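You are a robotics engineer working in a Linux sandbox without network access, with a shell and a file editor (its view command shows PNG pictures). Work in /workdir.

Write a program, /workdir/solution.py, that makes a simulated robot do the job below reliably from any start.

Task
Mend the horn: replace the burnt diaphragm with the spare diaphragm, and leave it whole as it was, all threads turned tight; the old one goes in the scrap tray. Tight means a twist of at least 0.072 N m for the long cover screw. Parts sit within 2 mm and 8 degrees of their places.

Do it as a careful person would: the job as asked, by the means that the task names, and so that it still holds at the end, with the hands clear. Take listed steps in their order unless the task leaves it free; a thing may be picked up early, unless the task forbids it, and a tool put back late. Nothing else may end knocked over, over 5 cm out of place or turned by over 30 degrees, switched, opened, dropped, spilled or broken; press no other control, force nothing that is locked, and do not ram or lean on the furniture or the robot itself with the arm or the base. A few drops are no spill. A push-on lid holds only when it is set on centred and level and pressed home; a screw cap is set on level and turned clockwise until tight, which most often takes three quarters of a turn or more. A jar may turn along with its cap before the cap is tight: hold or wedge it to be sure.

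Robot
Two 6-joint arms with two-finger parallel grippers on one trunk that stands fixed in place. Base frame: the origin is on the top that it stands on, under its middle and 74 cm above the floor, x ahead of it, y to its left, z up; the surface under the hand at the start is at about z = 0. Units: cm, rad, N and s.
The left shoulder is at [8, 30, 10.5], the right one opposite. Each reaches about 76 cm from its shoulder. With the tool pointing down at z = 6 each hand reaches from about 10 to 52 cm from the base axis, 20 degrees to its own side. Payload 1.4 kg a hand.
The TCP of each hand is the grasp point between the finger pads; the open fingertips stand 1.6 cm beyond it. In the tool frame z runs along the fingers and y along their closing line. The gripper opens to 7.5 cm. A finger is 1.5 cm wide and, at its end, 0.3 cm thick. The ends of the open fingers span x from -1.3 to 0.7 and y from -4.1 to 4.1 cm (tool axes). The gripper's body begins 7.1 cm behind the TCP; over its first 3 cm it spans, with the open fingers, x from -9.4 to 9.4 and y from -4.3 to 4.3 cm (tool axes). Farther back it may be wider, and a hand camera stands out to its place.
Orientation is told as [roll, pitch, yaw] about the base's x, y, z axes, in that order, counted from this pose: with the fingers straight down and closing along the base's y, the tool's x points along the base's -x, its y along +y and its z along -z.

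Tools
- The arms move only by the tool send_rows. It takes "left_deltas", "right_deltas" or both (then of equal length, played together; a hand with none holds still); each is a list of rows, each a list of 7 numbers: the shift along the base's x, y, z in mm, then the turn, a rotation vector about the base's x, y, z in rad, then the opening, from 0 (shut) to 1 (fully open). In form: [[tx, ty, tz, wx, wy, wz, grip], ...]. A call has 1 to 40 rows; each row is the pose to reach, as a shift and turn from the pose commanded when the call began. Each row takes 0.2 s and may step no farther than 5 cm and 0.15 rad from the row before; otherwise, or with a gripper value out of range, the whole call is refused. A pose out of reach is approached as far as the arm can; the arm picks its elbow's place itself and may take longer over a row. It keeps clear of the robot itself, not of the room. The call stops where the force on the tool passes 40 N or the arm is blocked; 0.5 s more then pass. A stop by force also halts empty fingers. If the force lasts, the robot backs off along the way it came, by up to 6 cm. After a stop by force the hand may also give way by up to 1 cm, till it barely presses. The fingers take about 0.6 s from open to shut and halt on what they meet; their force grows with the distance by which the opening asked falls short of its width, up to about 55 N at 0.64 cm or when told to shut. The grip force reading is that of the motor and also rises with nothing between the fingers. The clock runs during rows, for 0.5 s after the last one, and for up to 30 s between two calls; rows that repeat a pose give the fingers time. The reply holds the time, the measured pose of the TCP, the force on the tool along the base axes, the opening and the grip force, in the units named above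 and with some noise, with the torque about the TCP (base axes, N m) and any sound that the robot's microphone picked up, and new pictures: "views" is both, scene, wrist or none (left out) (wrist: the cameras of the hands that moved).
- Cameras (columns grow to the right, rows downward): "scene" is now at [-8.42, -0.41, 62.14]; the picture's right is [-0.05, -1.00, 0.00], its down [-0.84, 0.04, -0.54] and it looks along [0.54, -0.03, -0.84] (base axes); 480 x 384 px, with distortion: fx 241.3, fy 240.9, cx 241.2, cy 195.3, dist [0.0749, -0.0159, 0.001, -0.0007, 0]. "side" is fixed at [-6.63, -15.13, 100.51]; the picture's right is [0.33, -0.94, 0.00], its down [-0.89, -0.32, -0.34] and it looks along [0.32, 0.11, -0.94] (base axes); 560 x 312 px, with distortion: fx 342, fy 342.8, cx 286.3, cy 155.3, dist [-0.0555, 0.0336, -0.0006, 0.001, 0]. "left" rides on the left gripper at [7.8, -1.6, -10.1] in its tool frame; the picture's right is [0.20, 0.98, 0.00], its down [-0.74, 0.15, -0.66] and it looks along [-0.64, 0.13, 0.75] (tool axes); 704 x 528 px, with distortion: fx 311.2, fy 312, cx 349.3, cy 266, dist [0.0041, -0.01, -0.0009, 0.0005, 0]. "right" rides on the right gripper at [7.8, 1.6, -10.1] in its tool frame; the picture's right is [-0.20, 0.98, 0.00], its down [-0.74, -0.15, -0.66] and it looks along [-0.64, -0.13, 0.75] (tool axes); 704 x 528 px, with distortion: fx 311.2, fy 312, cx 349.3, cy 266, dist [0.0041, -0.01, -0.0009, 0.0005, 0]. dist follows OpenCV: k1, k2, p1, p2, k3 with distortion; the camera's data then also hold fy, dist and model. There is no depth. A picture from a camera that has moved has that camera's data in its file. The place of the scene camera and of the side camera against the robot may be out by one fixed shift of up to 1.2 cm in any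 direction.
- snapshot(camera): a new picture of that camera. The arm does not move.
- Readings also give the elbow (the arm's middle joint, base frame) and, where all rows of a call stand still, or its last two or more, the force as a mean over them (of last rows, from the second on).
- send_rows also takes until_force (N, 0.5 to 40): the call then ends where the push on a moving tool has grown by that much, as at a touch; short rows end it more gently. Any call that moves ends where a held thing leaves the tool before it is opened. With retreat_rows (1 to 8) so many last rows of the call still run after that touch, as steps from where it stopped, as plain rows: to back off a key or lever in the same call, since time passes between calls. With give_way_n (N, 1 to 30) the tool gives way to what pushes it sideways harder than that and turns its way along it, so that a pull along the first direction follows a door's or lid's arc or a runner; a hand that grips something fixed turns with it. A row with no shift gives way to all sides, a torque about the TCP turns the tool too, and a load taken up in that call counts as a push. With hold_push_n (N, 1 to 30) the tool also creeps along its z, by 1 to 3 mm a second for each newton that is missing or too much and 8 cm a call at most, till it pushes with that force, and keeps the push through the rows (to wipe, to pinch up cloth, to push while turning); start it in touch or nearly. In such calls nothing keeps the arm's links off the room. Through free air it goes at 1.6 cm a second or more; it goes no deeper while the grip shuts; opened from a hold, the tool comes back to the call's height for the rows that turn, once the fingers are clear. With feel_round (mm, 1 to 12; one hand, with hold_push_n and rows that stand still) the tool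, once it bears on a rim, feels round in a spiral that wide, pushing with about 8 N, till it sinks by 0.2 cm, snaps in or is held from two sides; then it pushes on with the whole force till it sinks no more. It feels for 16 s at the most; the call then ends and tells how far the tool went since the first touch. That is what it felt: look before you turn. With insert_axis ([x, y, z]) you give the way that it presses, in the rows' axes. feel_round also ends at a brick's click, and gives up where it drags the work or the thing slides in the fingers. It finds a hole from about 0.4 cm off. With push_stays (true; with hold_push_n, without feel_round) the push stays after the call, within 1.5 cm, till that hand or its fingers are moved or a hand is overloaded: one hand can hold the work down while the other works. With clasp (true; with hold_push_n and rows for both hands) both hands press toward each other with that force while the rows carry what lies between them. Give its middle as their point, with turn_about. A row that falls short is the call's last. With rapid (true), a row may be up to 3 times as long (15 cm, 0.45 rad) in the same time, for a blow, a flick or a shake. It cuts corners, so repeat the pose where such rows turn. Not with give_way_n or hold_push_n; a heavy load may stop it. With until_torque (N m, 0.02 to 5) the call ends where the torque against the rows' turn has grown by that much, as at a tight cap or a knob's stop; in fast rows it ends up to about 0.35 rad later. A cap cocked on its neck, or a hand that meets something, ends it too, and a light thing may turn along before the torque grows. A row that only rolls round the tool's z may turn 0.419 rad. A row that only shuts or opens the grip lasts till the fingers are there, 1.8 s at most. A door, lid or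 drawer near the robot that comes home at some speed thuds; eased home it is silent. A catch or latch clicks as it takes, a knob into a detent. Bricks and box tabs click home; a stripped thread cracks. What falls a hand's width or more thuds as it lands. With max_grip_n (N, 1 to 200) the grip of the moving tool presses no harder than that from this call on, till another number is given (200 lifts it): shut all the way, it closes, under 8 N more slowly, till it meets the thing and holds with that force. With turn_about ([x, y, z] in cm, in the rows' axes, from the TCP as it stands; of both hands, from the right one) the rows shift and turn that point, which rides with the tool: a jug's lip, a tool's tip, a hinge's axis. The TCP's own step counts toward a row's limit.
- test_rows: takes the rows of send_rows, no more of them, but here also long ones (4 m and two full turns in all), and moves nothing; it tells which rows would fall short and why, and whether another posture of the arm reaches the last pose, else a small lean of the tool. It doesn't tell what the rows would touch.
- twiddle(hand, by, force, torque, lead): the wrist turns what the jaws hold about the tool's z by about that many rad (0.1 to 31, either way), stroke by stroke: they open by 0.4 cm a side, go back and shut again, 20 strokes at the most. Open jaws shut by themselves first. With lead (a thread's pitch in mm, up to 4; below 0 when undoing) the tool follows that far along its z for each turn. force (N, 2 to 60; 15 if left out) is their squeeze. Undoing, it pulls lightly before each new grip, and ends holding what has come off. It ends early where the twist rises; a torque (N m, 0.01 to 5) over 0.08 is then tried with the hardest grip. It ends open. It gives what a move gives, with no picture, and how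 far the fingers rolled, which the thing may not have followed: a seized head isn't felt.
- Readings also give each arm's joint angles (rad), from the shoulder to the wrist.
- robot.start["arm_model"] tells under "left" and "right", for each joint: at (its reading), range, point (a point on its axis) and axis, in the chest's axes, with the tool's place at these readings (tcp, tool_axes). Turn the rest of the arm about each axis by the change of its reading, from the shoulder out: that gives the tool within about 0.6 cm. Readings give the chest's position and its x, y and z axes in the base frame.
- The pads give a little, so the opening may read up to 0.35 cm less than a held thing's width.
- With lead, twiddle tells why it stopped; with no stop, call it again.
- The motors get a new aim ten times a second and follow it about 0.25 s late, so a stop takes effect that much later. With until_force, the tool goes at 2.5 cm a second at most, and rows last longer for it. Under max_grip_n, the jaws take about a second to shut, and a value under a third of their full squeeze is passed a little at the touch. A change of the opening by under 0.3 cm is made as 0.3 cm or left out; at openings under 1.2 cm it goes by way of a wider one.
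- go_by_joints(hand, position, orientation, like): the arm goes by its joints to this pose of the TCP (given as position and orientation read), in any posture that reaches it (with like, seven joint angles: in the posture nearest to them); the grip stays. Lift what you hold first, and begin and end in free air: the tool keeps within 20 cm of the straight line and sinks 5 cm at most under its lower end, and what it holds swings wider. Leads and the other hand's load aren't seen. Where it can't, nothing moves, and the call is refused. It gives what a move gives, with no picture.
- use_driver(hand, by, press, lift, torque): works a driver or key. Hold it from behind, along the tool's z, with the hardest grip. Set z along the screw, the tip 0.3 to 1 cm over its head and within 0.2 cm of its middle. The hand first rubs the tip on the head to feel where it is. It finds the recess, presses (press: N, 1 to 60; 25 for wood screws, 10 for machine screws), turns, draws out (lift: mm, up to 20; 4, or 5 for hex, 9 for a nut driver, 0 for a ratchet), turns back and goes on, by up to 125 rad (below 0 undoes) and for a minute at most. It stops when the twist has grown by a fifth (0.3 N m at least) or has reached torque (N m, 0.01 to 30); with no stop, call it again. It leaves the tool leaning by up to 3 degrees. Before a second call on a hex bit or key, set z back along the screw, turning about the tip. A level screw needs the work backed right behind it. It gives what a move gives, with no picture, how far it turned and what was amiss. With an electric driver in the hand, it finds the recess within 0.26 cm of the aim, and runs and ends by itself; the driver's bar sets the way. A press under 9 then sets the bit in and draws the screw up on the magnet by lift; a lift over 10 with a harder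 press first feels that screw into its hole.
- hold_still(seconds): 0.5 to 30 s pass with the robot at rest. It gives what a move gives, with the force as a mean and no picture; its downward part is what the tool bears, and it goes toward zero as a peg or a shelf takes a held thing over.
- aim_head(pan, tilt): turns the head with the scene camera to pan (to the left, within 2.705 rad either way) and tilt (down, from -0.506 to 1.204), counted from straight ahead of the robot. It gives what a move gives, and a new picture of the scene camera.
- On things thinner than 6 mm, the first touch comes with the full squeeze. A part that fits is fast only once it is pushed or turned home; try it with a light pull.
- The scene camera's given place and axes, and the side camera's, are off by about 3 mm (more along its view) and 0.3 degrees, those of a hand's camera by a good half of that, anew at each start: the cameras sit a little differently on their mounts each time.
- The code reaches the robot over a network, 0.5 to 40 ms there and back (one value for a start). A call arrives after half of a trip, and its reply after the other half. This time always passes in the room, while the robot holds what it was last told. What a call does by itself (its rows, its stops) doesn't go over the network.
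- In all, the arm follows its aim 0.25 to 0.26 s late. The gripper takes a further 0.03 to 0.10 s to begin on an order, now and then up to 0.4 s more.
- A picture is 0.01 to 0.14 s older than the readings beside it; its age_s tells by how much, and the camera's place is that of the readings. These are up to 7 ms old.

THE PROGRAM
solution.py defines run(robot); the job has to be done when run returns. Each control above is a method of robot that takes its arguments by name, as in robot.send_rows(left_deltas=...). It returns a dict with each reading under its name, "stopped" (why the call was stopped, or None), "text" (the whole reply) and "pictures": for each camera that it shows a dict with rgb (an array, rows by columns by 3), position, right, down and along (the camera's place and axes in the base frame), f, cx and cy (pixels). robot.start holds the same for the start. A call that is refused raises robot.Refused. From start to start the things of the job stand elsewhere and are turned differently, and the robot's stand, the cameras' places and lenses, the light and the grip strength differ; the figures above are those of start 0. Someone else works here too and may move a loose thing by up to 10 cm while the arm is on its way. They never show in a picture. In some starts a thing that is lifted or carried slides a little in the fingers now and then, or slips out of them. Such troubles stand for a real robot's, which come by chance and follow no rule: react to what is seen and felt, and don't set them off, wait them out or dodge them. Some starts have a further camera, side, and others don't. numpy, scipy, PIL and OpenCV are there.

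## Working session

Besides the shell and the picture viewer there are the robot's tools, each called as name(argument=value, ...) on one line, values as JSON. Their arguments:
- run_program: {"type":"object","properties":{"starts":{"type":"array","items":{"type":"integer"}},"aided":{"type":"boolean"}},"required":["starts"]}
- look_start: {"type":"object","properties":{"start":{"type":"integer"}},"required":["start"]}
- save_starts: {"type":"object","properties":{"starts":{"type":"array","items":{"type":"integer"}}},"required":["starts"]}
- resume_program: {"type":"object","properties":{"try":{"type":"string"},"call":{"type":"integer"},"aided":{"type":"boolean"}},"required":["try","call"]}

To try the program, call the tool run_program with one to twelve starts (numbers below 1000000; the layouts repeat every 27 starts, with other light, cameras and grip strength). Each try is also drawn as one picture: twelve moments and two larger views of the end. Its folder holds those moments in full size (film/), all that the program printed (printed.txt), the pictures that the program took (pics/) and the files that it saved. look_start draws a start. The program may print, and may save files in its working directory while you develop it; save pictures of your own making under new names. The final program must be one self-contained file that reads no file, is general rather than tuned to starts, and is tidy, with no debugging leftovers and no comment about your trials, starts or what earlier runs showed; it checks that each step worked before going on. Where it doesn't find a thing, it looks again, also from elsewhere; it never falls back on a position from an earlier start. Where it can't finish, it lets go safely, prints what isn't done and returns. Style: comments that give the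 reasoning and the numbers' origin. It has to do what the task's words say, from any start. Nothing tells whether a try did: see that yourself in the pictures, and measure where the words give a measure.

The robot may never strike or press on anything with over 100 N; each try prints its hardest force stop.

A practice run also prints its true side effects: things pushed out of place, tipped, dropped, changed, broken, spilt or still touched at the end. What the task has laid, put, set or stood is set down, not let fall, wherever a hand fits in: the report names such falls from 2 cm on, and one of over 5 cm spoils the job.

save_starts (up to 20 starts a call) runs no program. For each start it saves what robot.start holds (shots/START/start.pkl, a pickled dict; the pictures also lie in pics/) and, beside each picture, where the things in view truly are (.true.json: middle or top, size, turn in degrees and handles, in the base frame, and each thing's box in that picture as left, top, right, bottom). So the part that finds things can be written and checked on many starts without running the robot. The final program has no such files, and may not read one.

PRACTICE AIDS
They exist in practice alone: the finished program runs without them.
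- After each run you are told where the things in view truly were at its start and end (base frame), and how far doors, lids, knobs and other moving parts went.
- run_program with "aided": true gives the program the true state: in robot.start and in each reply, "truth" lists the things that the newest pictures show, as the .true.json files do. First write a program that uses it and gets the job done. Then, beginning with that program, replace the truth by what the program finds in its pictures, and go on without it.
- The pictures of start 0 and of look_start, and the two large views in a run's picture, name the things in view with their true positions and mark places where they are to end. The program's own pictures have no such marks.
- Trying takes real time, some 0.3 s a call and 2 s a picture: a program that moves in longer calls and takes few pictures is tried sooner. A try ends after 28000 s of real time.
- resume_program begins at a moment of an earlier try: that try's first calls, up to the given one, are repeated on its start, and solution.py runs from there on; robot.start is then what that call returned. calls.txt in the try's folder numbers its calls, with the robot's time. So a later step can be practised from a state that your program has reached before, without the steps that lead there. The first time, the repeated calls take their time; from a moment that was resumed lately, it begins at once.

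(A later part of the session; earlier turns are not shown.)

```bash
cd /workdir && cat src/g_job.py src/h_run.py
```

```text
# ---------------------------------------------------------------- the driver and the job

# The hand holds the driver upright by its body, leaning by 55 degrees so as to reach high enough.
HOLD = hand_pose([.5, 0, 15.8], 0, np.radians(55))
WEIGHT = 3.1                # of the driver, from the wrist's force reading
TIGHT, LOOSE = 10.7, 11.1   # the height of a screw's head in either state
RECESS = .3                 # how far the tip sinks into a head
PUSH = 21                   # N; a quarter more than the table's friction needs to hold the horn against the clutch


class Job(Fitter):
    """The steps of the repair. The right hand works the driver while the left hand's camera watches."""

    def __init__(self, robot):
        super().__init__(robot)
        self.stood = None       # the driver's pose in the block before it was taken
        self.mouth = None       # the right arm's readings, the hold and the block's pose as the tip left the hole
        self.anchor = None      # the right arm's readings as the tip came to rest in a screw
        self.swung = np.eye(4)  # how far the driver has moved the horn

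    def upright_at(self, tip, yaw):
        """The right hand's pose that has the driver upright with its tip there."""
        return upright(tip, yaw) @ inv(self.driver.local)

    def holster_yaw(self, height):
        """The driver's turn with its tip at that height in the block: up high the hand can't turn far."""
        bearing = self.right.bearing(self.hole())
        swing = wrap(yaw_of(self.block.pose @ self.stood) - bearing)
        return bearing + np.interp(height, (1.4, 7), (swing, np.clip(swing, -.35, .35)))

    def hole(self):
        return apply(self.block.pose, STAND)

    def before_driver(self, back):
        """The hand drawn back that far from its hold, and raised to keep its camera off the arm's shoulder.

        The driver spins freely in its hole, so where the hand can't face it squarely the fingers will turn it.
        """
        for turn in sorted(np.linspace(-.6, .6, 13), key=abs):
            far, near = (self.driver.pose @ turned(turn) @ shift(x=-way, z=.55 * way) @ HOLD for way in (7, back))
            if self.right.reach(far) is not None:
                return near
        raise GiveUp('the driver is out of reach')

    def take_driver(self):
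        arm, driver = self.right, self.driver
        for _ in range(3):
            self.inspect(self.block, arm)
            self.travel(arm, self.before_driver(7))
            self.see(arm, self.block)
            self.see_turn(arm, driver, (0, 0), 90)
            self.travel(arm, self.before_driver(7))
            for back in (3.5, 0, None):
                if driver not in self.see(arm, self.block, driver):
                    break
                if back is not None:
                    arm.go(self.before_driver(back))
            else:
                arm.settle(self.before_driver(0), (.15, .15, .15), .02)
                arm.grip(0, max_grip_n=200)
                if abs(arm.width - 4.16) < .3:
                    break
                arm.grip(7.5)
            arm.go(self.before_driver(7))
        else:
            raise GiveUp('the driver could not be gripped')
        self.stood = driver.local = driver.local @ turned(heading_of(arm.pose) - yaw_of(driver.pose))
        self.take(arm, driver)
        self.see(arm, driver, self.block)
        place = driver.pose[:2, 3]
        arm.forces['weight'] = (apply(driver.local, 15.5 * UP), WEIGHT * UP)
        for height in (2, 4, 6.3, 9.5):
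            arm.go(self.upright_at([*place, height], self.holster_yaw(height)), pace=1)
            if height == 6.3:
                self.mouth = arm.q, driver.local, self.block.pose
        self.see(arm, driver)

    def check_driver(self):
        """Look how the driver sits in the fingers now. Its flat sides only let it slide and swing between them."""
        self.driver.loosen([.1, .02, .1, .003, .015, .003], in_fingers=True)
        self.see(self.right, self.driver)

    def over_screw(self, k, height, offset=(0, 0)):
        tip = apply(self.horn.pose, [*BOLTS[k] + offset, height])
        return self.upright_at(tip, self.right.bearing(tip))

    def tip_from(self, k):
        """Where the driver's tip is: sideways from screw k, and over the table."""
        return apply(inv(self.horn.pose), self.driver.pose[:3, 3]) - [*BOLTS[k], 0]

    def watchpoints(self, k):
        """Two readings of the left arm, the nearer first, that show screw k from well apart."""
        middle, points = apply(self.horn.pose, [*BOLTS[k] / 2, 0]), []
        for swings in ((.35, .2, 0), (-.7, -.55, -.4)):
            for back, swing in itertools.product((14, 17), swings):
                facing = upright(middle, self.left.bearing(middle) + swing)
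                q = self.left.reach(facing @ hand_pose([-back, 0, 17], 0, np.pi / 4))
                if q is not None and self.room(self.left, [q])[0] > 3:
                    points.append(q)
                    break
        if not points:
            raise GiveUp('the left hand has no room to watch the driver')
        return sorted(points, key=lambda q: abs(q - self.left.q).max())

    def watch(self):
        """Refine the horn's and the driver's poses by the left hand's camera; False if either is missed."""
        view = self.picture(self.left)
        return self.fit(view, self.left, self.horn) and self.fit(view, self.left, self.driver)

    def press(self, *forces):
        """Bear down with each force in turn, by aims that lead the anchor by the joints' give."""
        arm, aims = self.right, []
        for force in forces:
            arm.forces['press'] = (self.driver.local[:3, 3], -force * UP)
            aims.append(self.anchor + arm.trim + arm.strain(self.anchor))
        arm.send(aims)
        # The friction takes a varying part of the force, and so the give varies.
        arm.loosen(.0015)

    def aim_driver(self, k, height, offset):
        """Bring the tip to that height over screw k; False if the horn or the driver isn't seen."""
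        arm = self.right
        self.travel(arm, self.over_screw(k, 12.8))
        self.check_driver()
        for number, q in enumerate(self.watchpoints(k)):
            self.travel(self.left, q)
            if not self.watch():
                return False
            if number == 0:
                arm.go(self.over_screw(k, height + .2, offset), pace=.8)
        for _ in range(3):
            arm.settle(self.over_screw(k, height, offset), (.05, .05, .25), .025, self.driver.local[:3, 3])
            if not self.watch():
                return False
            if np.linalg.norm(self.tip_from(k)[:2] - offset) < .08:
                break
        return True

    def on_screw(self, k, within, low, high):
        """Whether the tip is seen within that distance of screw k, in a head that stands between those heights."""
        seen, tip = self.watch(), self.tip_from(k)
        return seen and np.linalg.norm(tip[:2]) < within and low < tip[2] + RECESS < high

    def run_motor(self, forces):
        """Bear down till the clutch clicks; True if it did, None if the tip slipped off."""
        start = self.driver.pose[:3, 3]
        for force in forces:
            self.press(force, force)
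            if 'click' in self.right.reply['text']:
                return True
            # The arm's give alone shifts the reckoned tip by up to 1.3 cm; off the head it runs on past 2.
            if np.linalg.norm((self.driver.pose[:3, 3] - start) * [1, 1, .5]) > 1.8:
                return None
        return False

    def sink_tip(self, k):
        """Lower the tip into screw k and lean on it lightly."""
        self.right.dip(TIGHT - RECESS - .05 - self.tip_from(k)[2], self.driver.local[:3, 3])
        self.anchor = self.right.q
        self.press(2, 4, 4)

    def run_driver(self, k, tighten):
        """Run the motor with the tip in screw k; True if the screw is then tight, or loose."""
        # The motor starts at about 8 N and needs some 4 s for the screw's 4 mm of thread. Going in,
        # the screw draws away from the tip, and the harder push also keeps the horn from turning along.
        clicked = self.run_motor((7, 10, 13, *([17] + [PUSH] * 11 if tighten else [15] * 5)))
        if clicked:
            # The clutch lets go at about 0.6 N m. Some of that twist stays in the wrist and would jam the tip.
            self.anchor = self.anchor + 1.6 * (self.right.q - self.anchor) * [0, 0, 0, 0, 1, 1]
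        self.press(*[17] * tighten, 13, 10, 7, 5, 5)
        # The push shifts the screw and the cover by their play, about a millimetre each.
        if not tighten:
            return clicked is False and self.on_screw(k, .45, LOOSE - .2, LOOSE + .2)
        # The clutch only clicks on a screw that holds, and that one is tight unless its head still stands high.
        clicked = clicked or 'click' in self.right.reply['text']
        return not self.on_screw(k, .45, TIGHT + .2, LOOSE + .4) and clicked

    def draw_tip(self, k):
        """Ease off and lift the tip out of screw k, with a light tug if it sticks."""
        self.press(3, 0, 0)
        for _ in range(3):
            if self.right.dip(12.3 - self.tip_from(k)[2], self.driver.local[:3, 3]) < .7:
                break
            self.anchor = self.right.q
            self.press(-1, -2, 0, 0)

    def drive(self, k, tighten):
        """Run screw k in till it is tight, or out till it is free."""
        low = high = LOOSE if tighten else TIGHT
        offset = np.zeros(2)
        for _ in range(9):
            if not self.aim_driver(k, LOOSE + .35, offset):
                self.park_driver()
                self.inspect(self.horn, self.left)
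                continue
            before = self.horn.pose
            self.sink_tip(k)
            # Till the bit has turned into the cross, it may stand nearly as high as the head.
            landed = self.on_screw(k, .25, low - .25, high + RECESS - .05)
            # The tip strays much the same way each time it comes down, so the next aim allows for that.
            offset = np.clip(.6 * (offset - self.tip_from(k)[:2]), -.2, .2)
            done = landed and self.run_driver(k, tighten)
            self.draw_tip(k)
            # Any knock on the tip starts the motor for a moment. With a tight screw, that swings the horn round.
            self.see_turn(self.left, self.horn, BOLTS[k], 180)
            self.swung = self.swung @ inv(before) @ self.horn.pose
            if done:
                return
            low, high = TIGHT if landed else low, LOOSE
        raise GiveUp(f'screw {k + 1} is missing or could not be turned')

    def drive_all(self, tighten):
        self.inspect(self.horn, self.left)
        self.travel(self.left, self.watchpoints(0)[0])
        for k in (2, 0, 1):
            self.drive(k, tighten)
        self.park_driver()

    def park_driver(self):
        self.travel(self.right, self.upright_at([25, -33, 14], -.15))

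    def drives_in(self):
        """Whether the way bar's green end is pushed in, which leaves the red end standing out."""
        view = self.picture(self.right)
        label, shares = labels(view), []
        for colour, side in (('green', 1), ('red', -1)):
            end = [[-.4, side * y, BAR + z] for y in (2.35, 2.55, 2.75) for z in (-.25, 0, .25)]
            u, v = view.pixel(apply(inv(view.pose) @ self.driver.pose, end)).round().astype(int).T
            shares.append(np.mean(label[v.clip(0, len(label) - 1), u] == list(MATERIALS).index(colour)))
        return shares[1] > shares[0]

    def reverse_driver(self):
        """Push the way bar's green end in with the shut fingers of the left hand."""
        left, driver = self.left, self.driver

        def poke(y):
            return driver.pose @ hand_pose([0, y, BAR - .1], -np.pi / 2, 1.3) @ shift(z=-1.9)

        # Here, above everything on the table, the bar points at the left arm and both arms have room.
        self.stand_back(left)
        self.travel(self.right, self.upright_at([26, -14, 15], .45))
        for _ in range(4):
            self.check_driver()
            if self.drives_in():
                break
            self.travel(left, poke(12))
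            left.grip(7.5)
            self.see(left, driver)
            left.grip(0, max_grip_n=20)
            left.go(poke(5))
            self.see(left, driver)
            left.settle(poke(4), (.15, .15, .15), .04, 1.9 * UP)
            # The soft arms give by about 2 cm before the bar snaps over.
            away = poke(12)
            for pose in [poke(y) for y in np.arange(3.2, -.5, -.6)]:
                left.go(pose, pace=.5)
                if 'click' in left.reply['text']:
                    break
            left.go(away)
            left.trim[:] = 0
        else:
            raise GiveUp('the driver could not be set to drive in')
        left.grip(7.5)
        self.park_driver()

    def return_driver(self):
        """Stand the driver in its hole again, feeling for the hole with the tip."""
        arm, driver = self.right, self.driver
        self.inspect(self.block, arm)
        self.check_driver()
        # Going back to the readings at which the tip left the hole cancels the arm's errors.
        q, local, block = self.mouth
        moved = np.linalg.norm(self.hole() - apply(block, STAND)) > 1
        place = (self.hole() if moved else apply(arm.truly(q)[0], local[:3, 3]))[:2]
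        self.travel(arm, self.upright_at([*place, 9.5], self.holster_yaw(9.5)))
        self.check_driver()
        # The hole takes a tip that is 3 mm off, so tries 4 mm apart leave no gaps.
        tip = driver.local[:3, 3]
        for offset in [(0, 0), *circle(.4, 6), *circle(.8, 12)]:
            entry = self.upright_at([*place + offset, 6.8], self.holster_yaw(7))
            arm.settle(arm.above(entry, .9, tip), (.1, .1, .25), .025, tip)
            arm.dip(5.6 - driver.pose[2, 3], tip)
            if driver.pose[2, 3] < 6.2:
                break
            arm.dip(7.8 - driver.pose[2, 3], tip)
        else:
            raise GiveUp('the hole in the tool block was not found')
        place = driver.pose[:2, 3]
        for height in (4, 2.5, 1.4):
            arm.go(self.upright_at([*place, height], self.holster_yaw(height)), pace=.8)
        # A push on the tip starts the motor, so it is let go just short of the hole's bottom.
        arm.dip(STAND[2] + .2 - driver.pose[2, 3], tip)
        if driver.pose[2, 3] > 2:
            raise GiveUp('the driver does not go down into its hole')
        away = self.before_driver(7)
        driver.hand_to(self.block)
        arm.let_go(7.5)
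        arm.go(away)

    def handle(self, part, attempt):
        """Persist at a part; if the left hand alone can't get at it, the right one parts with the driver to help."""
        try:
            self.persist(part, attempt)
        except GiveUp:
            if part.holder is not None:
                raise
            self.return_driver()
            self.persist(part, attempt)
            self.take_driver()
            self.park_driver()

    def open_horn(self):
        for part in (self.ring, self.burnt):
            part.put(shift(z=PARTS[part.name].seat), [.1, .1, .02, .003, .003, .03], self.horn)
        for _ in range(2):
            with contextlib.suppress(HeldDown):
                return self.handle(self.cover, self.park_part)
            self.drive_all(False)
        self.handle(self.cover, self.park_part)

    def close_horn(self):
        # Only in its place do the screws drop into their threads, so a cover that they hold needs no second try.
        with contextlib.suppress(HeldDown):
            self.handle(self.cover, self.install)

    def straighten_horn(self):
        """If the driver has swung the horn by over 15 degrees or 2.5 cm, slide it back by its cover."""
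        arm, horn, cover = self.left, self.horn, self.cover
        home = horn.pose @ inv(self.swung)
        for _ in range(7):
            miss = gap(horn.pose, home)
            if abs(miss[5]) < .26 and np.linalg.norm(miss[:2]) < 2.5:
                return
            # The hand turns by 0.9 rad at most, as far to one side of its arm as to the other.
            goal = blend(horn.pose, home, .9 / max(abs(miss[5]), .9))
            heading = arm.bearing(horn.pose[:3, 3]) - yaw_of(blend(horn.pose, goal, .5))
            options = [(arm, heading + swing, tilt) for swing in (0, -.3, .3) for tilt in (.6, .75)]
            grips = [grip for grip in self.grips(cover, options, cover.pose)
                     if arm.reach(shift(z=4) @ goal @ cover.local @ grip.pose) is not None]
            if grips and self.approach(cover, grips[0]):
                arm.grip(0, max_grip_n=40)
                arm.held, arm.held_width = horn, arm.width
                horn.hand_to(arm)
                with contextlib.suppress(Dropped):
                    for share in (1 / 3, 1 / 2, 1):
                        arm.go(blend(horn.pose, goal, share) @ inv(horn.local), pace=1)
                horn.put(upright([*horn.pose[:2, 3], 0], yaw_of(horn.pose)), FLAT + NUDGE)
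                arm.let_go(7.5)
            arm.dip(3)
            self.inspect(horn, arm)
        raise GiveUp('the horn could not be slid back')

    def put_down(self, arm):
        """Lay what a hand holds on a free spot of the table; the driver is laid on its side."""
        thing = arm.held
        rest = frame(rot([0, 1.5, 0]), 2.5 * UP) @ shift(z=-16) if thing is self.driver else np.eye(4)
        for spot, turn in itertools.product(self.spots(self.ring), (0, .8, -.8, 1.5, -1.5)):
            place = upright(spot, arm.bearing(spot) - heading_of(inv(thing.local)) + turn) @ rest
            q = arm.reach(shift(z=3) @ place @ inv(thing.local))
            if q is not None and self.room(arm, [q])[0] > 2:
                self.travel(arm, q)
                arm.dip(-3.3)
                break
        thing.hand_to(None)
        arm.let_go(7.5)
        arm.dip(5)

    def free_hand(self, arm):
        if arm.held is self.driver:
            with contextlib.suppress(GiveUp):
                self.return_driver()
        if arm.held:
            self.put_down(arm)

    def clear_hands(self):
        for arm in self.arms:
            self.travel(arm, arm.folded(0))

    def steps(self):
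        return [
            ('find the things', self.survey),
            ('lay the spare diaphragm ready', lambda: self.persist(self.spare, self.make_ready)),
            ('take the driver', self.take_driver),
            ('undo the cover screws', lambda: self.drive_all(False)),
            ('take off the cover', self.open_horn),
            ('take out the ring', lambda: self.handle(self.ring, self.park_part)),
            ('lay the burnt diaphragm in the scrap tray', lambda: self.handle(self.burnt, self.scrap)),
            ('put in the spare diaphragm', lambda: self.handle(self.spare, self.install)),
            ('put in the ring', lambda: self.handle(self.ring, self.install)),
            ('put on the cover', self.close_horn),
            ('set the driver to drive in', self.reverse_driver),
            ('tighten the cover screws', lambda: self.drive_all(True)),
            ('put the driver back', self.return_driver),
            ('set the horn straight', self.straighten_horn),
            ('take the hands away', self.clear_hands)]


def run(robot):
    job = Job(robot)
    steps = job.steps()
    for number, (_, step) in enumerate(steps):
        try:
            step()
        except (GiveUp, robot.Refused, np.linalg.LinAlgError) as trouble:
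            print(f'Stopped: {trouble}. Not done:', '; '.join(name for name, _ in steps[number:]))
            break
    else:
        return
    for arm in job.arms:
        with contextlib.suppress(GiveUp, robot.Refused):
            job.free_hand(arm)
            job.travel(arm, arm.folded(0))
```

```bash
cd /workdir && cat src/f_parts.py
```

```text
# ---------------------------------------------------------------- handling the horn's parts

# seat: height of its underside in the horn. grip: height of the pinch on it; the fingers end 0.85 cm
# lower, just above what lies beneath. hover: height over the seat at which it touches nothing yet.
# The weights (N) are reckoned from how far the wrist gives under each.
Part = collections.namedtuple('Part', 'seat grip width opening squeeze hover weight')
DIAPHRAGM = Part(PLATE, 1.37, 5.4, 7.5, 15, .7, .1)
PARTS = {'cover': Part(PLATE, 3.45, 3.9, 5.4, 20, 1.05, .9), 'ring': Part(9., 1.1, 5.4, 7.5, 15, .5, .3),
         'burnt diaphragm': DIAPHRAGM, 'spare diaphragm': DIAPHRAGM}

# A way to hold a part: the arm, and the pose of its hand in the part's axes.
Grip = collections.namedtuple('Grip', 'arm pose')


class Fitter(Bench):
    """Moves parts between the horn and the table."""

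    def __init__(self, robot):
        super().__init__(robot)
        self.failed = []    # (arm, pose of its hand) of each grip that went wrong
        self.blocked = []   # the spots where a part could not be lowered to the table
        self.knocked = False    # whether something has fallen since the parts in the horn were looked at
        self.lifted = False     # whether the cover has been lifted before
        self.higher = 0         # by how much the next grip is raised after one that went too deep

    def seat_of(self, part):
        return self.horn.pose @ shift(z=PARTS[part.name].seat)

    def cramped(self, place):
        """Whether a place is so near an arm's foot that the robot's guard may refuse a grip there."""
        return min(arm.range_of(place) for arm in self.arms) < 21

    def opening(self, part, place):
        return PARTS[part.name].width + 1 if self.cramped(place) else PARTS[part.name].opening

    def space(self, part, grip, place):
        """The room round the open hand at a part in that place, and on its way down.

        It is -1 if the hand can't reach there, or if its fingers would close on something else too.
        """
        arm, pose, opening = grip.arm, place @ grip.pose, self.opening(part, place)
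        swept = apply(pose, [PINCH + [0, side * width, 0] for side in (-.5, .5)
                             for width in np.linspace(PARTS[part.name].width, opening, 3)])
        if abs(wrap(heading_of(pose) - arm.bearing(pose[:3, 3]))) > 1.8 or np.min(self.gaps(swept, part)) < .6:
            return -1
        low = arm.reach(pose)
        high = None if low is None else arm.solve(shift(z=5) @ pose, low)
        if high is None:
            return -1
        hand = hand_spheres(arm.mirror, opening, False)
        return self.room(arm, np.linspace(low, high, 3), hand, [part, *self.making_way(arm)]).min()

    def grips(self, part, options, place, needed=.7):
        """The grips (arm, heading, tilt) of options for which there is room with the part in that place.

        The roomiest come first, but those like one that has failed come last.
        """
        def failures(grip):
            return sum(arm is grip.arm and np.linalg.norm(gap(place @ grip.pose, pose) * np.repeat([1, 10], 3)) < 3
                       for arm, pose in self.failed)

        grips = [Grip(arm, hand_pose((PARTS[part.name].grip + self.higher) * UP, heading, tilt) @ shift(*-PINCH))
                 for arm, heading, tilt in options]
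        rated = [(min(self.space(part, grip, place), 2), grip) for grip in grips]
        rated.sort(key=lambda pair: 5 * failures(pair[1]) - pair[0])
        return [grip for space, grip in rated if space > needed]

    def permitted(self, part, grips):
        """Those of the grips that the robot's guard allows where the part lies."""
        if not self.cramped(part.pose):
            return grips
        for arm in self.arms:
            self.stand_back(arm)
            if not arm.held:
                arm.grip(self.opening(part, part.pose))
        return [grip for grip in grips if grip.arm.permits(part.pose @ grip.pose)]

    def horn_heading(self):
        """The left hand's heading at the horn: straight from its arm, but well off the diaphragm's tabs."""
        return np.clip(self.left.bearing(self.horn.pose[:3, 3]) - yaw_of(self.horn.pose), -1.3, -.9)

    def horn_grips(self, part, place, needed=.7):
        """The left hand's grips on a part in that place that also serve at the horn."""
        # Leaning more reaches farther, but brings the hand's camera within 1.5 cm of the table.
        lean = np.interp(self.left.range_of(self.horn.pose), (52, 57), (.6, .76))
        options = [(self.left, self.horn_heading() + swing, lean) for swing in (0, -.1, .1, -.2, .2)]
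        return [grip for grip in self.grips(part, options, place, needed)
                if self.left.reach(shift(z=5) @ self.seat_of(part) @ grip.pose) is not None]

    def any_grips(self, part, arms):
        """The grips by which a part can be lifted from where it lies."""
        if part.holder is self.horn:
            return self.horn_grips(part, part.pose)
        # Closing within 40 degrees of the line of a diaphragm's tabs would meet the tabs.
        headings = [a for a in np.radians(range(0, 360, 15)) if part not in self.diaphragms or abs(np.sin(a)) > .64]
        options = []
        for arm, tilt in itertools.product(arms, (.3, .1, .6, .75, -.2, -.4)):
            ahead = arm.bearing(part.pose[:3, 3]) - yaw_of(part.pose)
            options += [(arm, heading, tilt) for heading in sorted(headings, key=lambda a: abs(wrap(a - ahead)))]
        return self.permitted(part, self.grips(part, options, part.pose))

    def spots(self, part):
        """Free places on the table in easy reach of the left hand, the roomier and nearer first."""
        foot = self.left.points[0] * [1, 1, 0]
        spots = np.array([foot + radius * np.array([np.cos(a), np.sin(a), 0])
                          for radius in range(26, 47, 4) for a in np.arange(-1.5, .9, .1)])
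        gaps = [self.left_end - spots[:, 1], *(solid.distance(spots) for solid in FIXTURES + self.blocked)]
        for thing in self.known(part):
            gaps += [solid.distance(apply(inv(thing.pose), spots)) for solid in thing.solids]
            if thing is self.tray or thing.name in PARTS and thing.holder is None:
                # The hand's camera needs the 14 cm before each thing that the hand has yet to visit.
                toward = (foot - thing.pose[:3, 3]) / np.linalg.norm(foot - thing.pose[:3, 3])
                gaps.append(cdist(spots, thing.pose[:3, 3] + np.outer([6, 10, 14], toward)).min(1) - 2.5)
        free = np.min(gaps, 0) - abs(part.corners[:, :2]).max()
        cost = .1 * np.linalg.norm(spots - part.pose[:3, 3], axis=1) - np.minimum(free, 4)
        usable = (free > 1.5) & (spots[:, 0] < self.back() - 6)
        return [spots[k] for k in np.argsort(cost) if usable[k] and not self.cramped(upright(spots[k]))]

    def waiting_place(self, part, grips):
        """One of the grips, and a place for a part from which the left hand can later put it into the horn.

        If no single move turns it far enough, this gives one that turns it part of the way.
        """
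        spots = self.spots(part)[:40]
        for needed, turns in ((1.9, (0, .35, -.35, .7, -.7)), (1.1, (0, .35, -.35, .7, -.7, 1.4, -1.4, 2.1, -2.1))):
            for turn, spot in itertools.product(turns, spots):
                place = upright(spot, self.left.bearing(spot) - self.horn_heading() + turn)
                if abs(turn) > 1 or self.horn_grips(part, place, needed):
                    for grip in grips:
                        if self.space(part, grip, place) > needed:
                            return grip, place
        raise GiveUp(f'there is no room to move the {part.name}')

    def approach(self, part, grip):
        """Bring the open fingers round a part, looking on the way; False if that doesn't come off."""
        arm = grip.arm
        self.stand_back(arm.other)
        self.travel(arm, arm.above(part.pose @ grip.pose, 5))
        arm.grip(self.opening(part, part.pose))
        for rise in (2, .2, None):
            if part not in self.see(arm, *self.sights(part)):
                return False
            if rise is not None:
                arm.go(arm.above(part.pose @ grip.pose, rise), pace=.8)
                if arm.reply['stopped']:
                    return False
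        arm.settle(part.pose @ grip.pose, (.15, .15, .1), .025)
        return np.linalg.norm(gap(arm.pose, part.pose @ grip.pose)[:3]) < .5

    def sights(self, part):
        return [self.horn, part] if part.holder is self.horn else [part]

    def pick(self, part, grip):
        """Take a part and lift it clear; False if it wasn't where expected or wasn't caught."""
        arm, size, holder, opening = grip.arm, PARTS[part.name], part.holder, self.opening(part, part.pose)
        held_down = False
        if self.approach(part, grip):
            arm.grip(0, max_grip_n=size.squeeze)
            if abs(arm.width - size.width) < .35:
                self.take(arm, part)
                arm.forces['weight'] = (part.local[:3, 3], size.weight * UP)
                if self.comes_free(arm, holder):
                    return True
                arm.dip(size.seat - part.pose[2, 3])
                part.hand_to(holder)
                held_down = part is self.cover
            arm.let_go(opening)
        arm.dip(3)
        if held_down:
            raise HeldDown('a screw holds the cover down')
        self.failed.append((arm, part.pose @ grip.pose))
        arm.grip(7.5)
        return False

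    def comes_free(self, arm, holder):
        """Lift the held part off the table or off its holder; False if it stays down or brings another along."""
        if holder and arm.held is self.cover and not self.cover_comes_free():
            return False
        arm.dip(3)
        self.check_load(arm, *[holder] * bool(holder))
        too_deep = holder and arm.held is self.ring and self.diaphragm_hangs()
        self.higher = self.higher + .15 if too_deep else 0
        return not too_deep

    def diaphragm_hangs(self):
        """Whether the fingertips have reached below the lifted ring and hold the diaphragm as well."""
        view = self.picture(self.left)
        horn, ring = (inv(view.pose) @ thing.pose for thing in (self.horn, self.ring))
        hanging, lying = (Fit(view, BURNT, T, np.diag(np.repeat([.1, .02], 3) ** 2), [(HORN, horn), (RING, ring)])
                          for T in (ring @ shift(z=PLATE - PARTS['ring'].seat), horn @ shift(z=PLATE)))
        return hanging.share > max(lying.share, .6)

    def cover_comes_free(self):
        """Lift the cover a little. If a screw holds, it stays down, tilts, or drags the light horn along."""
        if self.lifted:
            return self.tug()
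        before, self.lifted = self.horn.pose, True
        if self.left.dip(1.6) > .7 or not self.check_load(self.left, self.horn):
            return False
        lift = gap(self.seat_of(self.cover), self.cover.pose)
        return lift[2] > .8 and np.linalg.norm(lift[3:5]) < .15 and np.linalg.norm(gap(before, self.horn.pose)[:3]) < .5

    def tug(self):
        """Pull on the cover till it rises. Screws that have dropped back into their threads hold with 6 to 12 N."""
        arm, start = self.left, self.left.q
        arm.grip(0, max_grip_n=50)
        for force in np.arange(1.5, 15, 1.5):
            arm.forces['tug'] = (self.cover.local[:3, 3], force * UP)
            arm.send([start + arm.trim + arm.strain(start)] * 3)
            risen = self.cover.pose[2, 3] > PLATE + 1.5
            if risen:
                break
        del arm.forces['tug']
        arm.grip(0, max_grip_n=PARTS['cover'].squeeze)
        self.horn.loosen(NUDGE)
        return risen

    def take(self, arm, thing):
        """The fingers have closed on a thing, which moves it a little."""
        arm.held, arm.held_width = thing, arm.width
        self.fallen.discard(thing)
        thing.hand_to(arm)
        thing.loosen([.1, .1, .05, .02, .02, .03])

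    def check_load(self, arm, *others):
        """Look how the held part sits in the fingers now; gives those of the others that were seen."""
        view, part = self.picture(arm), arm.held
        part.loosen(SLIDE, in_fingers=True)
        self.fit(view, arm, part)
        return [thing for thing in others if self.fit(view, arm, thing)]

    def set_down(self, arm, place):
        """Stand the held part on the table or in the tray; False, and still held, if it doesn't come down."""
        part = arm.held
        self.travel(arm, arm.above(place @ inv(part.local), 4.5))
        self.check_load(arm)
        arm.go(arm.above(place @ inv(part.local), 1.2))
        # Aiming 2.5 mm too low makes sure of the touch and presses with a newton or two.
        if arm.dip(place[2, 3] - part.pose[2, 3] - .25) > 1:
            self.blocked.append(Drum('table', 2, (0, 1), place[:2, 3]))
            arm.dip(3.5)
            return False
        part.put(upright([*part.pose[:2, 3], place[2, 3]], yaw_of(part.pose)), FLAT + [.4, .4, 0, 0, 0, .03])
        arm.let_go(self.opening(part, place), gently=True)
        arm.dip(3.5)
        self.see(arm, part)
        arm.grip(7.5)
        return True

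    def sits(self, part):
        """Whether a part is within 1.6 mm of its seat, level to 2 degrees and turned by less than 5.

        The task allows 2 mm and 8 degrees; the rest is left for the camera's error.
        """
        miss = gap(self.seat_of(part), part.pose)
        turn = 0 if part is self.ring else abs(miss[5])
        return np.linalg.norm(miss[:3]) < .16 and np.linalg.norm(miss[3:5]) < .035 and turn < .09

    def screw_play(self):
        """How far the held cover's screws hang off the middles of their lugs, on the mean of those that show."""
        view, offsets = self.picture(self.left), []
        self.fit(view, self.left, self.cover)
        # A head rests flat on its lug, whose bore is 1.1 mm wider all round than the screw.
        T, doubt = inv(self.left.mount) @ self.cover.local, np.diag(np.square([.05, .05, .01, .001, .001, .001]))
        for place in [T @ shift(*at, LUG) for at in BOLTS]:
            fit = Fit(view, SCREW_HEAD, place, doubt, [(SHELL, T)])
            if fit.share > .6 and fit.count > 40:
                offsets.append(gap(place, fit.pose)[:2].clip(-.11, .11))
        return np.mean(offsets, 0) if offsets else np.zeros(2)

    def hover(self, part, rise, aside=(0, 0)):
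        """The left hand's pose that has a part that far over its seat: the cover level, the others ready to dip."""
        seated = self.seat_of(part) @ shift(*aside) @ inv(part.local)
        if part is self.cover:
            return shift(z=rise) @ seated
        # As the wrist gives, a dip ends about 0.8 mm farther out than it is aimed.
        short = rot(heading_of(seated) * UP) @ [-.08, 0, 0]
        return self.left.above(shift(*short) @ seated, rise, part.local[:3, 3])

    def line_up(self, part):
        """Bring the held part just over its seat; False if the horn is lost from sight on the way."""
        arm, low = self.left, PARTS[part.name].hover
        self.travel(arm, self.hover(part, 5))
        # On the way down the hand overshoots by 3 mm, and by as much again with its first correction.
        for rise in (2.8, low + (.65 if part is self.cover else .3), None):
            if not self.check_load(arm, self.horn):
                return False
            if rise is not None:
                arm.go(self.hover(part, rise), pace=.8)
        # A screw that meets its hole a millimetre off may spring out, so the cover is aimed by its screws.
        aside, within = (-self.screw_play(), (.035, .035, .2)) if part is self.cover else ((0, 0), (.06, .06, .12))
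        for _ in range(4):
            arm.settle(self.hover(part, low, aside), within, .012, part.local[:3, 3])
            if len(self.see(arm, self.horn, part)) < 2:
                return False
            miss = np.linalg.norm((part.pose - self.hover(part, low, aside) @ part.local)[:2, 3])
            if miss < 1.5 * within[0]:
                break
        return miss < .15

    def seat(self, part):
        """Set the held part into the horn and let go; True if it then sits in its place."""
        arm, size = self.left, PARTS[part.name]
        for _ in range(3):
            if self.line_up(part):
                break
            arm.dip(size.seat + 5 - part.pose[2, 3])
            self.inspect(self.horn, arm)
        else:
            raise GiveUp(f'the {part.name} could not be lined up with the horn')
        # The cover's screws hang 5 mm out of it. Held while they enter their threads, it wrenches them aside,
        # so it is let go with their tips just over the holes, and they guide it home.
        if part is not self.cover:
            arm.dip(size.seat - .05 - part.pose[2, 3], part.local[:3, 3])
        part.put(upright(size.seat * UP, yaw_of(inv(self.horn.pose) @ part.pose)), np.repeat([.15, .03], 3), self.horn)
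        if part is self.cover:
            arm.release(size.opening)
        else:
            arm.let_go(size.opening, gently=True)
        arm.dip(3)
        seen = self.see(arm, self.horn, part)
        arm.grip(7.5)
        return len(seen) == 2 and self.sits(part)

    def nearest_arms(self, part):
        return sorted((arm for arm in self.arms if not arm.held), key=lambda arm: arm.range_of(part.pose))

    def inspect_neighbours(self, part):
        """Look again at what stands close beside a part."""
        for thing in self.known(part):
            away = np.linalg.norm((thing.pose - part.pose)[:2, 3])
            if thing.holder is None and 3.5 < away < abs(thing.corners[:, :2]).max() + 8:
                with contextlib.suppress(GiveUp):
                    self.inspect(thing, *self.nearest_arms(thing))

    def persist(self, part, attempt):
        """Repeat an attempt at a part till it works, finding the part anew each time."""
        for _ in range(9):
            if part.holder is None:
                self.inspect(part, *self.nearest_arms(part))
                # A fall or a failed grip may have pushed other things too.
                if self.knocked or self.failed:
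                    self.inspect_neighbours(part)
            try:
                if attempt(part):
                    return
            except Dropped as trouble:
                print(f'{trouble}; looking for it')
                self.recover(part)
            if part.holder is self.horn and not self.in_horn(part):
                self.recover(part)
        raise GiveUp(f'the {part.name} could not be moved')

    def recover(self, part):
        """A part has fallen. Unless it is seen in the horn, the search for it begins on the table beneath."""
        holder, pose = part.holder, part.pose
        fell, beneath = inv(self.horn.pose) @ pose, upright([*pose[:2, 3], 0], yaw_of(pose))
        part.put(beneath, ASLANT)
        self.fallen.add(part)
        self.knocked = True
        if holder in self.arms:
            holder.let_go(7.5)
            holder.dip(3)
        # The horn's top reaches 5 cm out, and the hand may have gone on by as much before it stopped.
        if np.linalg.norm(fell[:2, 3]) > 10 or not self.find_in_horn(part, fell):
            part.put(beneath, ASLANT + [2, 2, 0, 0, 0, .3])
            part.last_seen = pose

    def find_in_horn(self, part, fell):
        """Whether a part that fell from that pose over the horn is seen in its seat or near it."""
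        for share in (0, .5, 1):
            place = upright([*share * fell[:2, 3].clip(-4, 4), PARTS[part.name].seat], yaw_of(fell))
            part.put(place, ASLANT + [.7, .7, 0, 0, 0, .2], self.horn)
            if self.in_horn(part):
                return True
        return False

    def in_horn(self, part):
        """Look at the horn; True if a part is seen about where it is thought to lie in it."""
        self.inspect(self.horn, self.left)
        # The ring's outline also fits the diaphragm, but then comes out far lower than its seat.
        return bool(self.see(self.left, part)) and part.local[2, 3] > PARTS[part.name].seat - .25

    def park_part(self, part):
        """Move a part to where it can wait for the left hand."""
        grip, place = self.waiting_place(part, self.any_grips(part, self.nearest_arms(part)))
        if not self.pick(part, grip):
            return False
        while not self.set_down(grip.arm, place):
            place = self.waiting_place(part, [grip])[1]
        return True

    def make_ready(self, part):
        """True if the left hand can take a part the right way round for the horn; else it is moved."""
        if not self.cramped(part.pose) and self.horn_grips(part, part.pose, 1):
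            return True
        self.park_part(part)
        return False

    def in_tray(self, part):
        return abs(gap(self.tray.pose, part.pose)[:2]).max() < 4.5

    def scrap(self, part):
        """Lay a part in the middle of the scrap tray."""
        self.inspect(self.tray, self.left)
        grips = self.any_grips(part, [self.left])
        if not grips:
            # It may have slipped into the tray and lie too near a wall for the fingers.
            return self.in_tray(part)
        if not self.pick(part, grips[0]):
            return False
        for _ in range(3):
            self.inspect(self.tray, self.left)
            floor = apply(self.tray.pose, .4 * UP)
            places = [upright(floor, self.left.bearing(floor) - heading_of(grips[0].pose) + turn)
                      for turn in (0, .3, -.3, .6, -.6)]
            if self.set_down(self.left, max(places, key=lambda place: min(self.space(part, grips[0], place), 1.3))):
                return self.in_tray(part)
        raise GiveUp(f'the {part.name} does not come down into the tray')

    def install(self, part):
        """Put a part into the horn."""
        beneath = {self.ring: self.spare, self.cover: self.ring}.get(part)
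        if part.holder is None and beneath and self.knocked:
            self.knocked = False
            if not self.in_horn(beneath):
                self.recover(beneath)
            if not self.sits(beneath):
                self.persist(beneath, self.install)
            return False
        if part.holder is None and not self.make_ready(part):
            return False
        grips = self.horn_grips(part, part.pose)
        return bool(grips) and self.pick(part, grips[0]) and self.seat(part)
```

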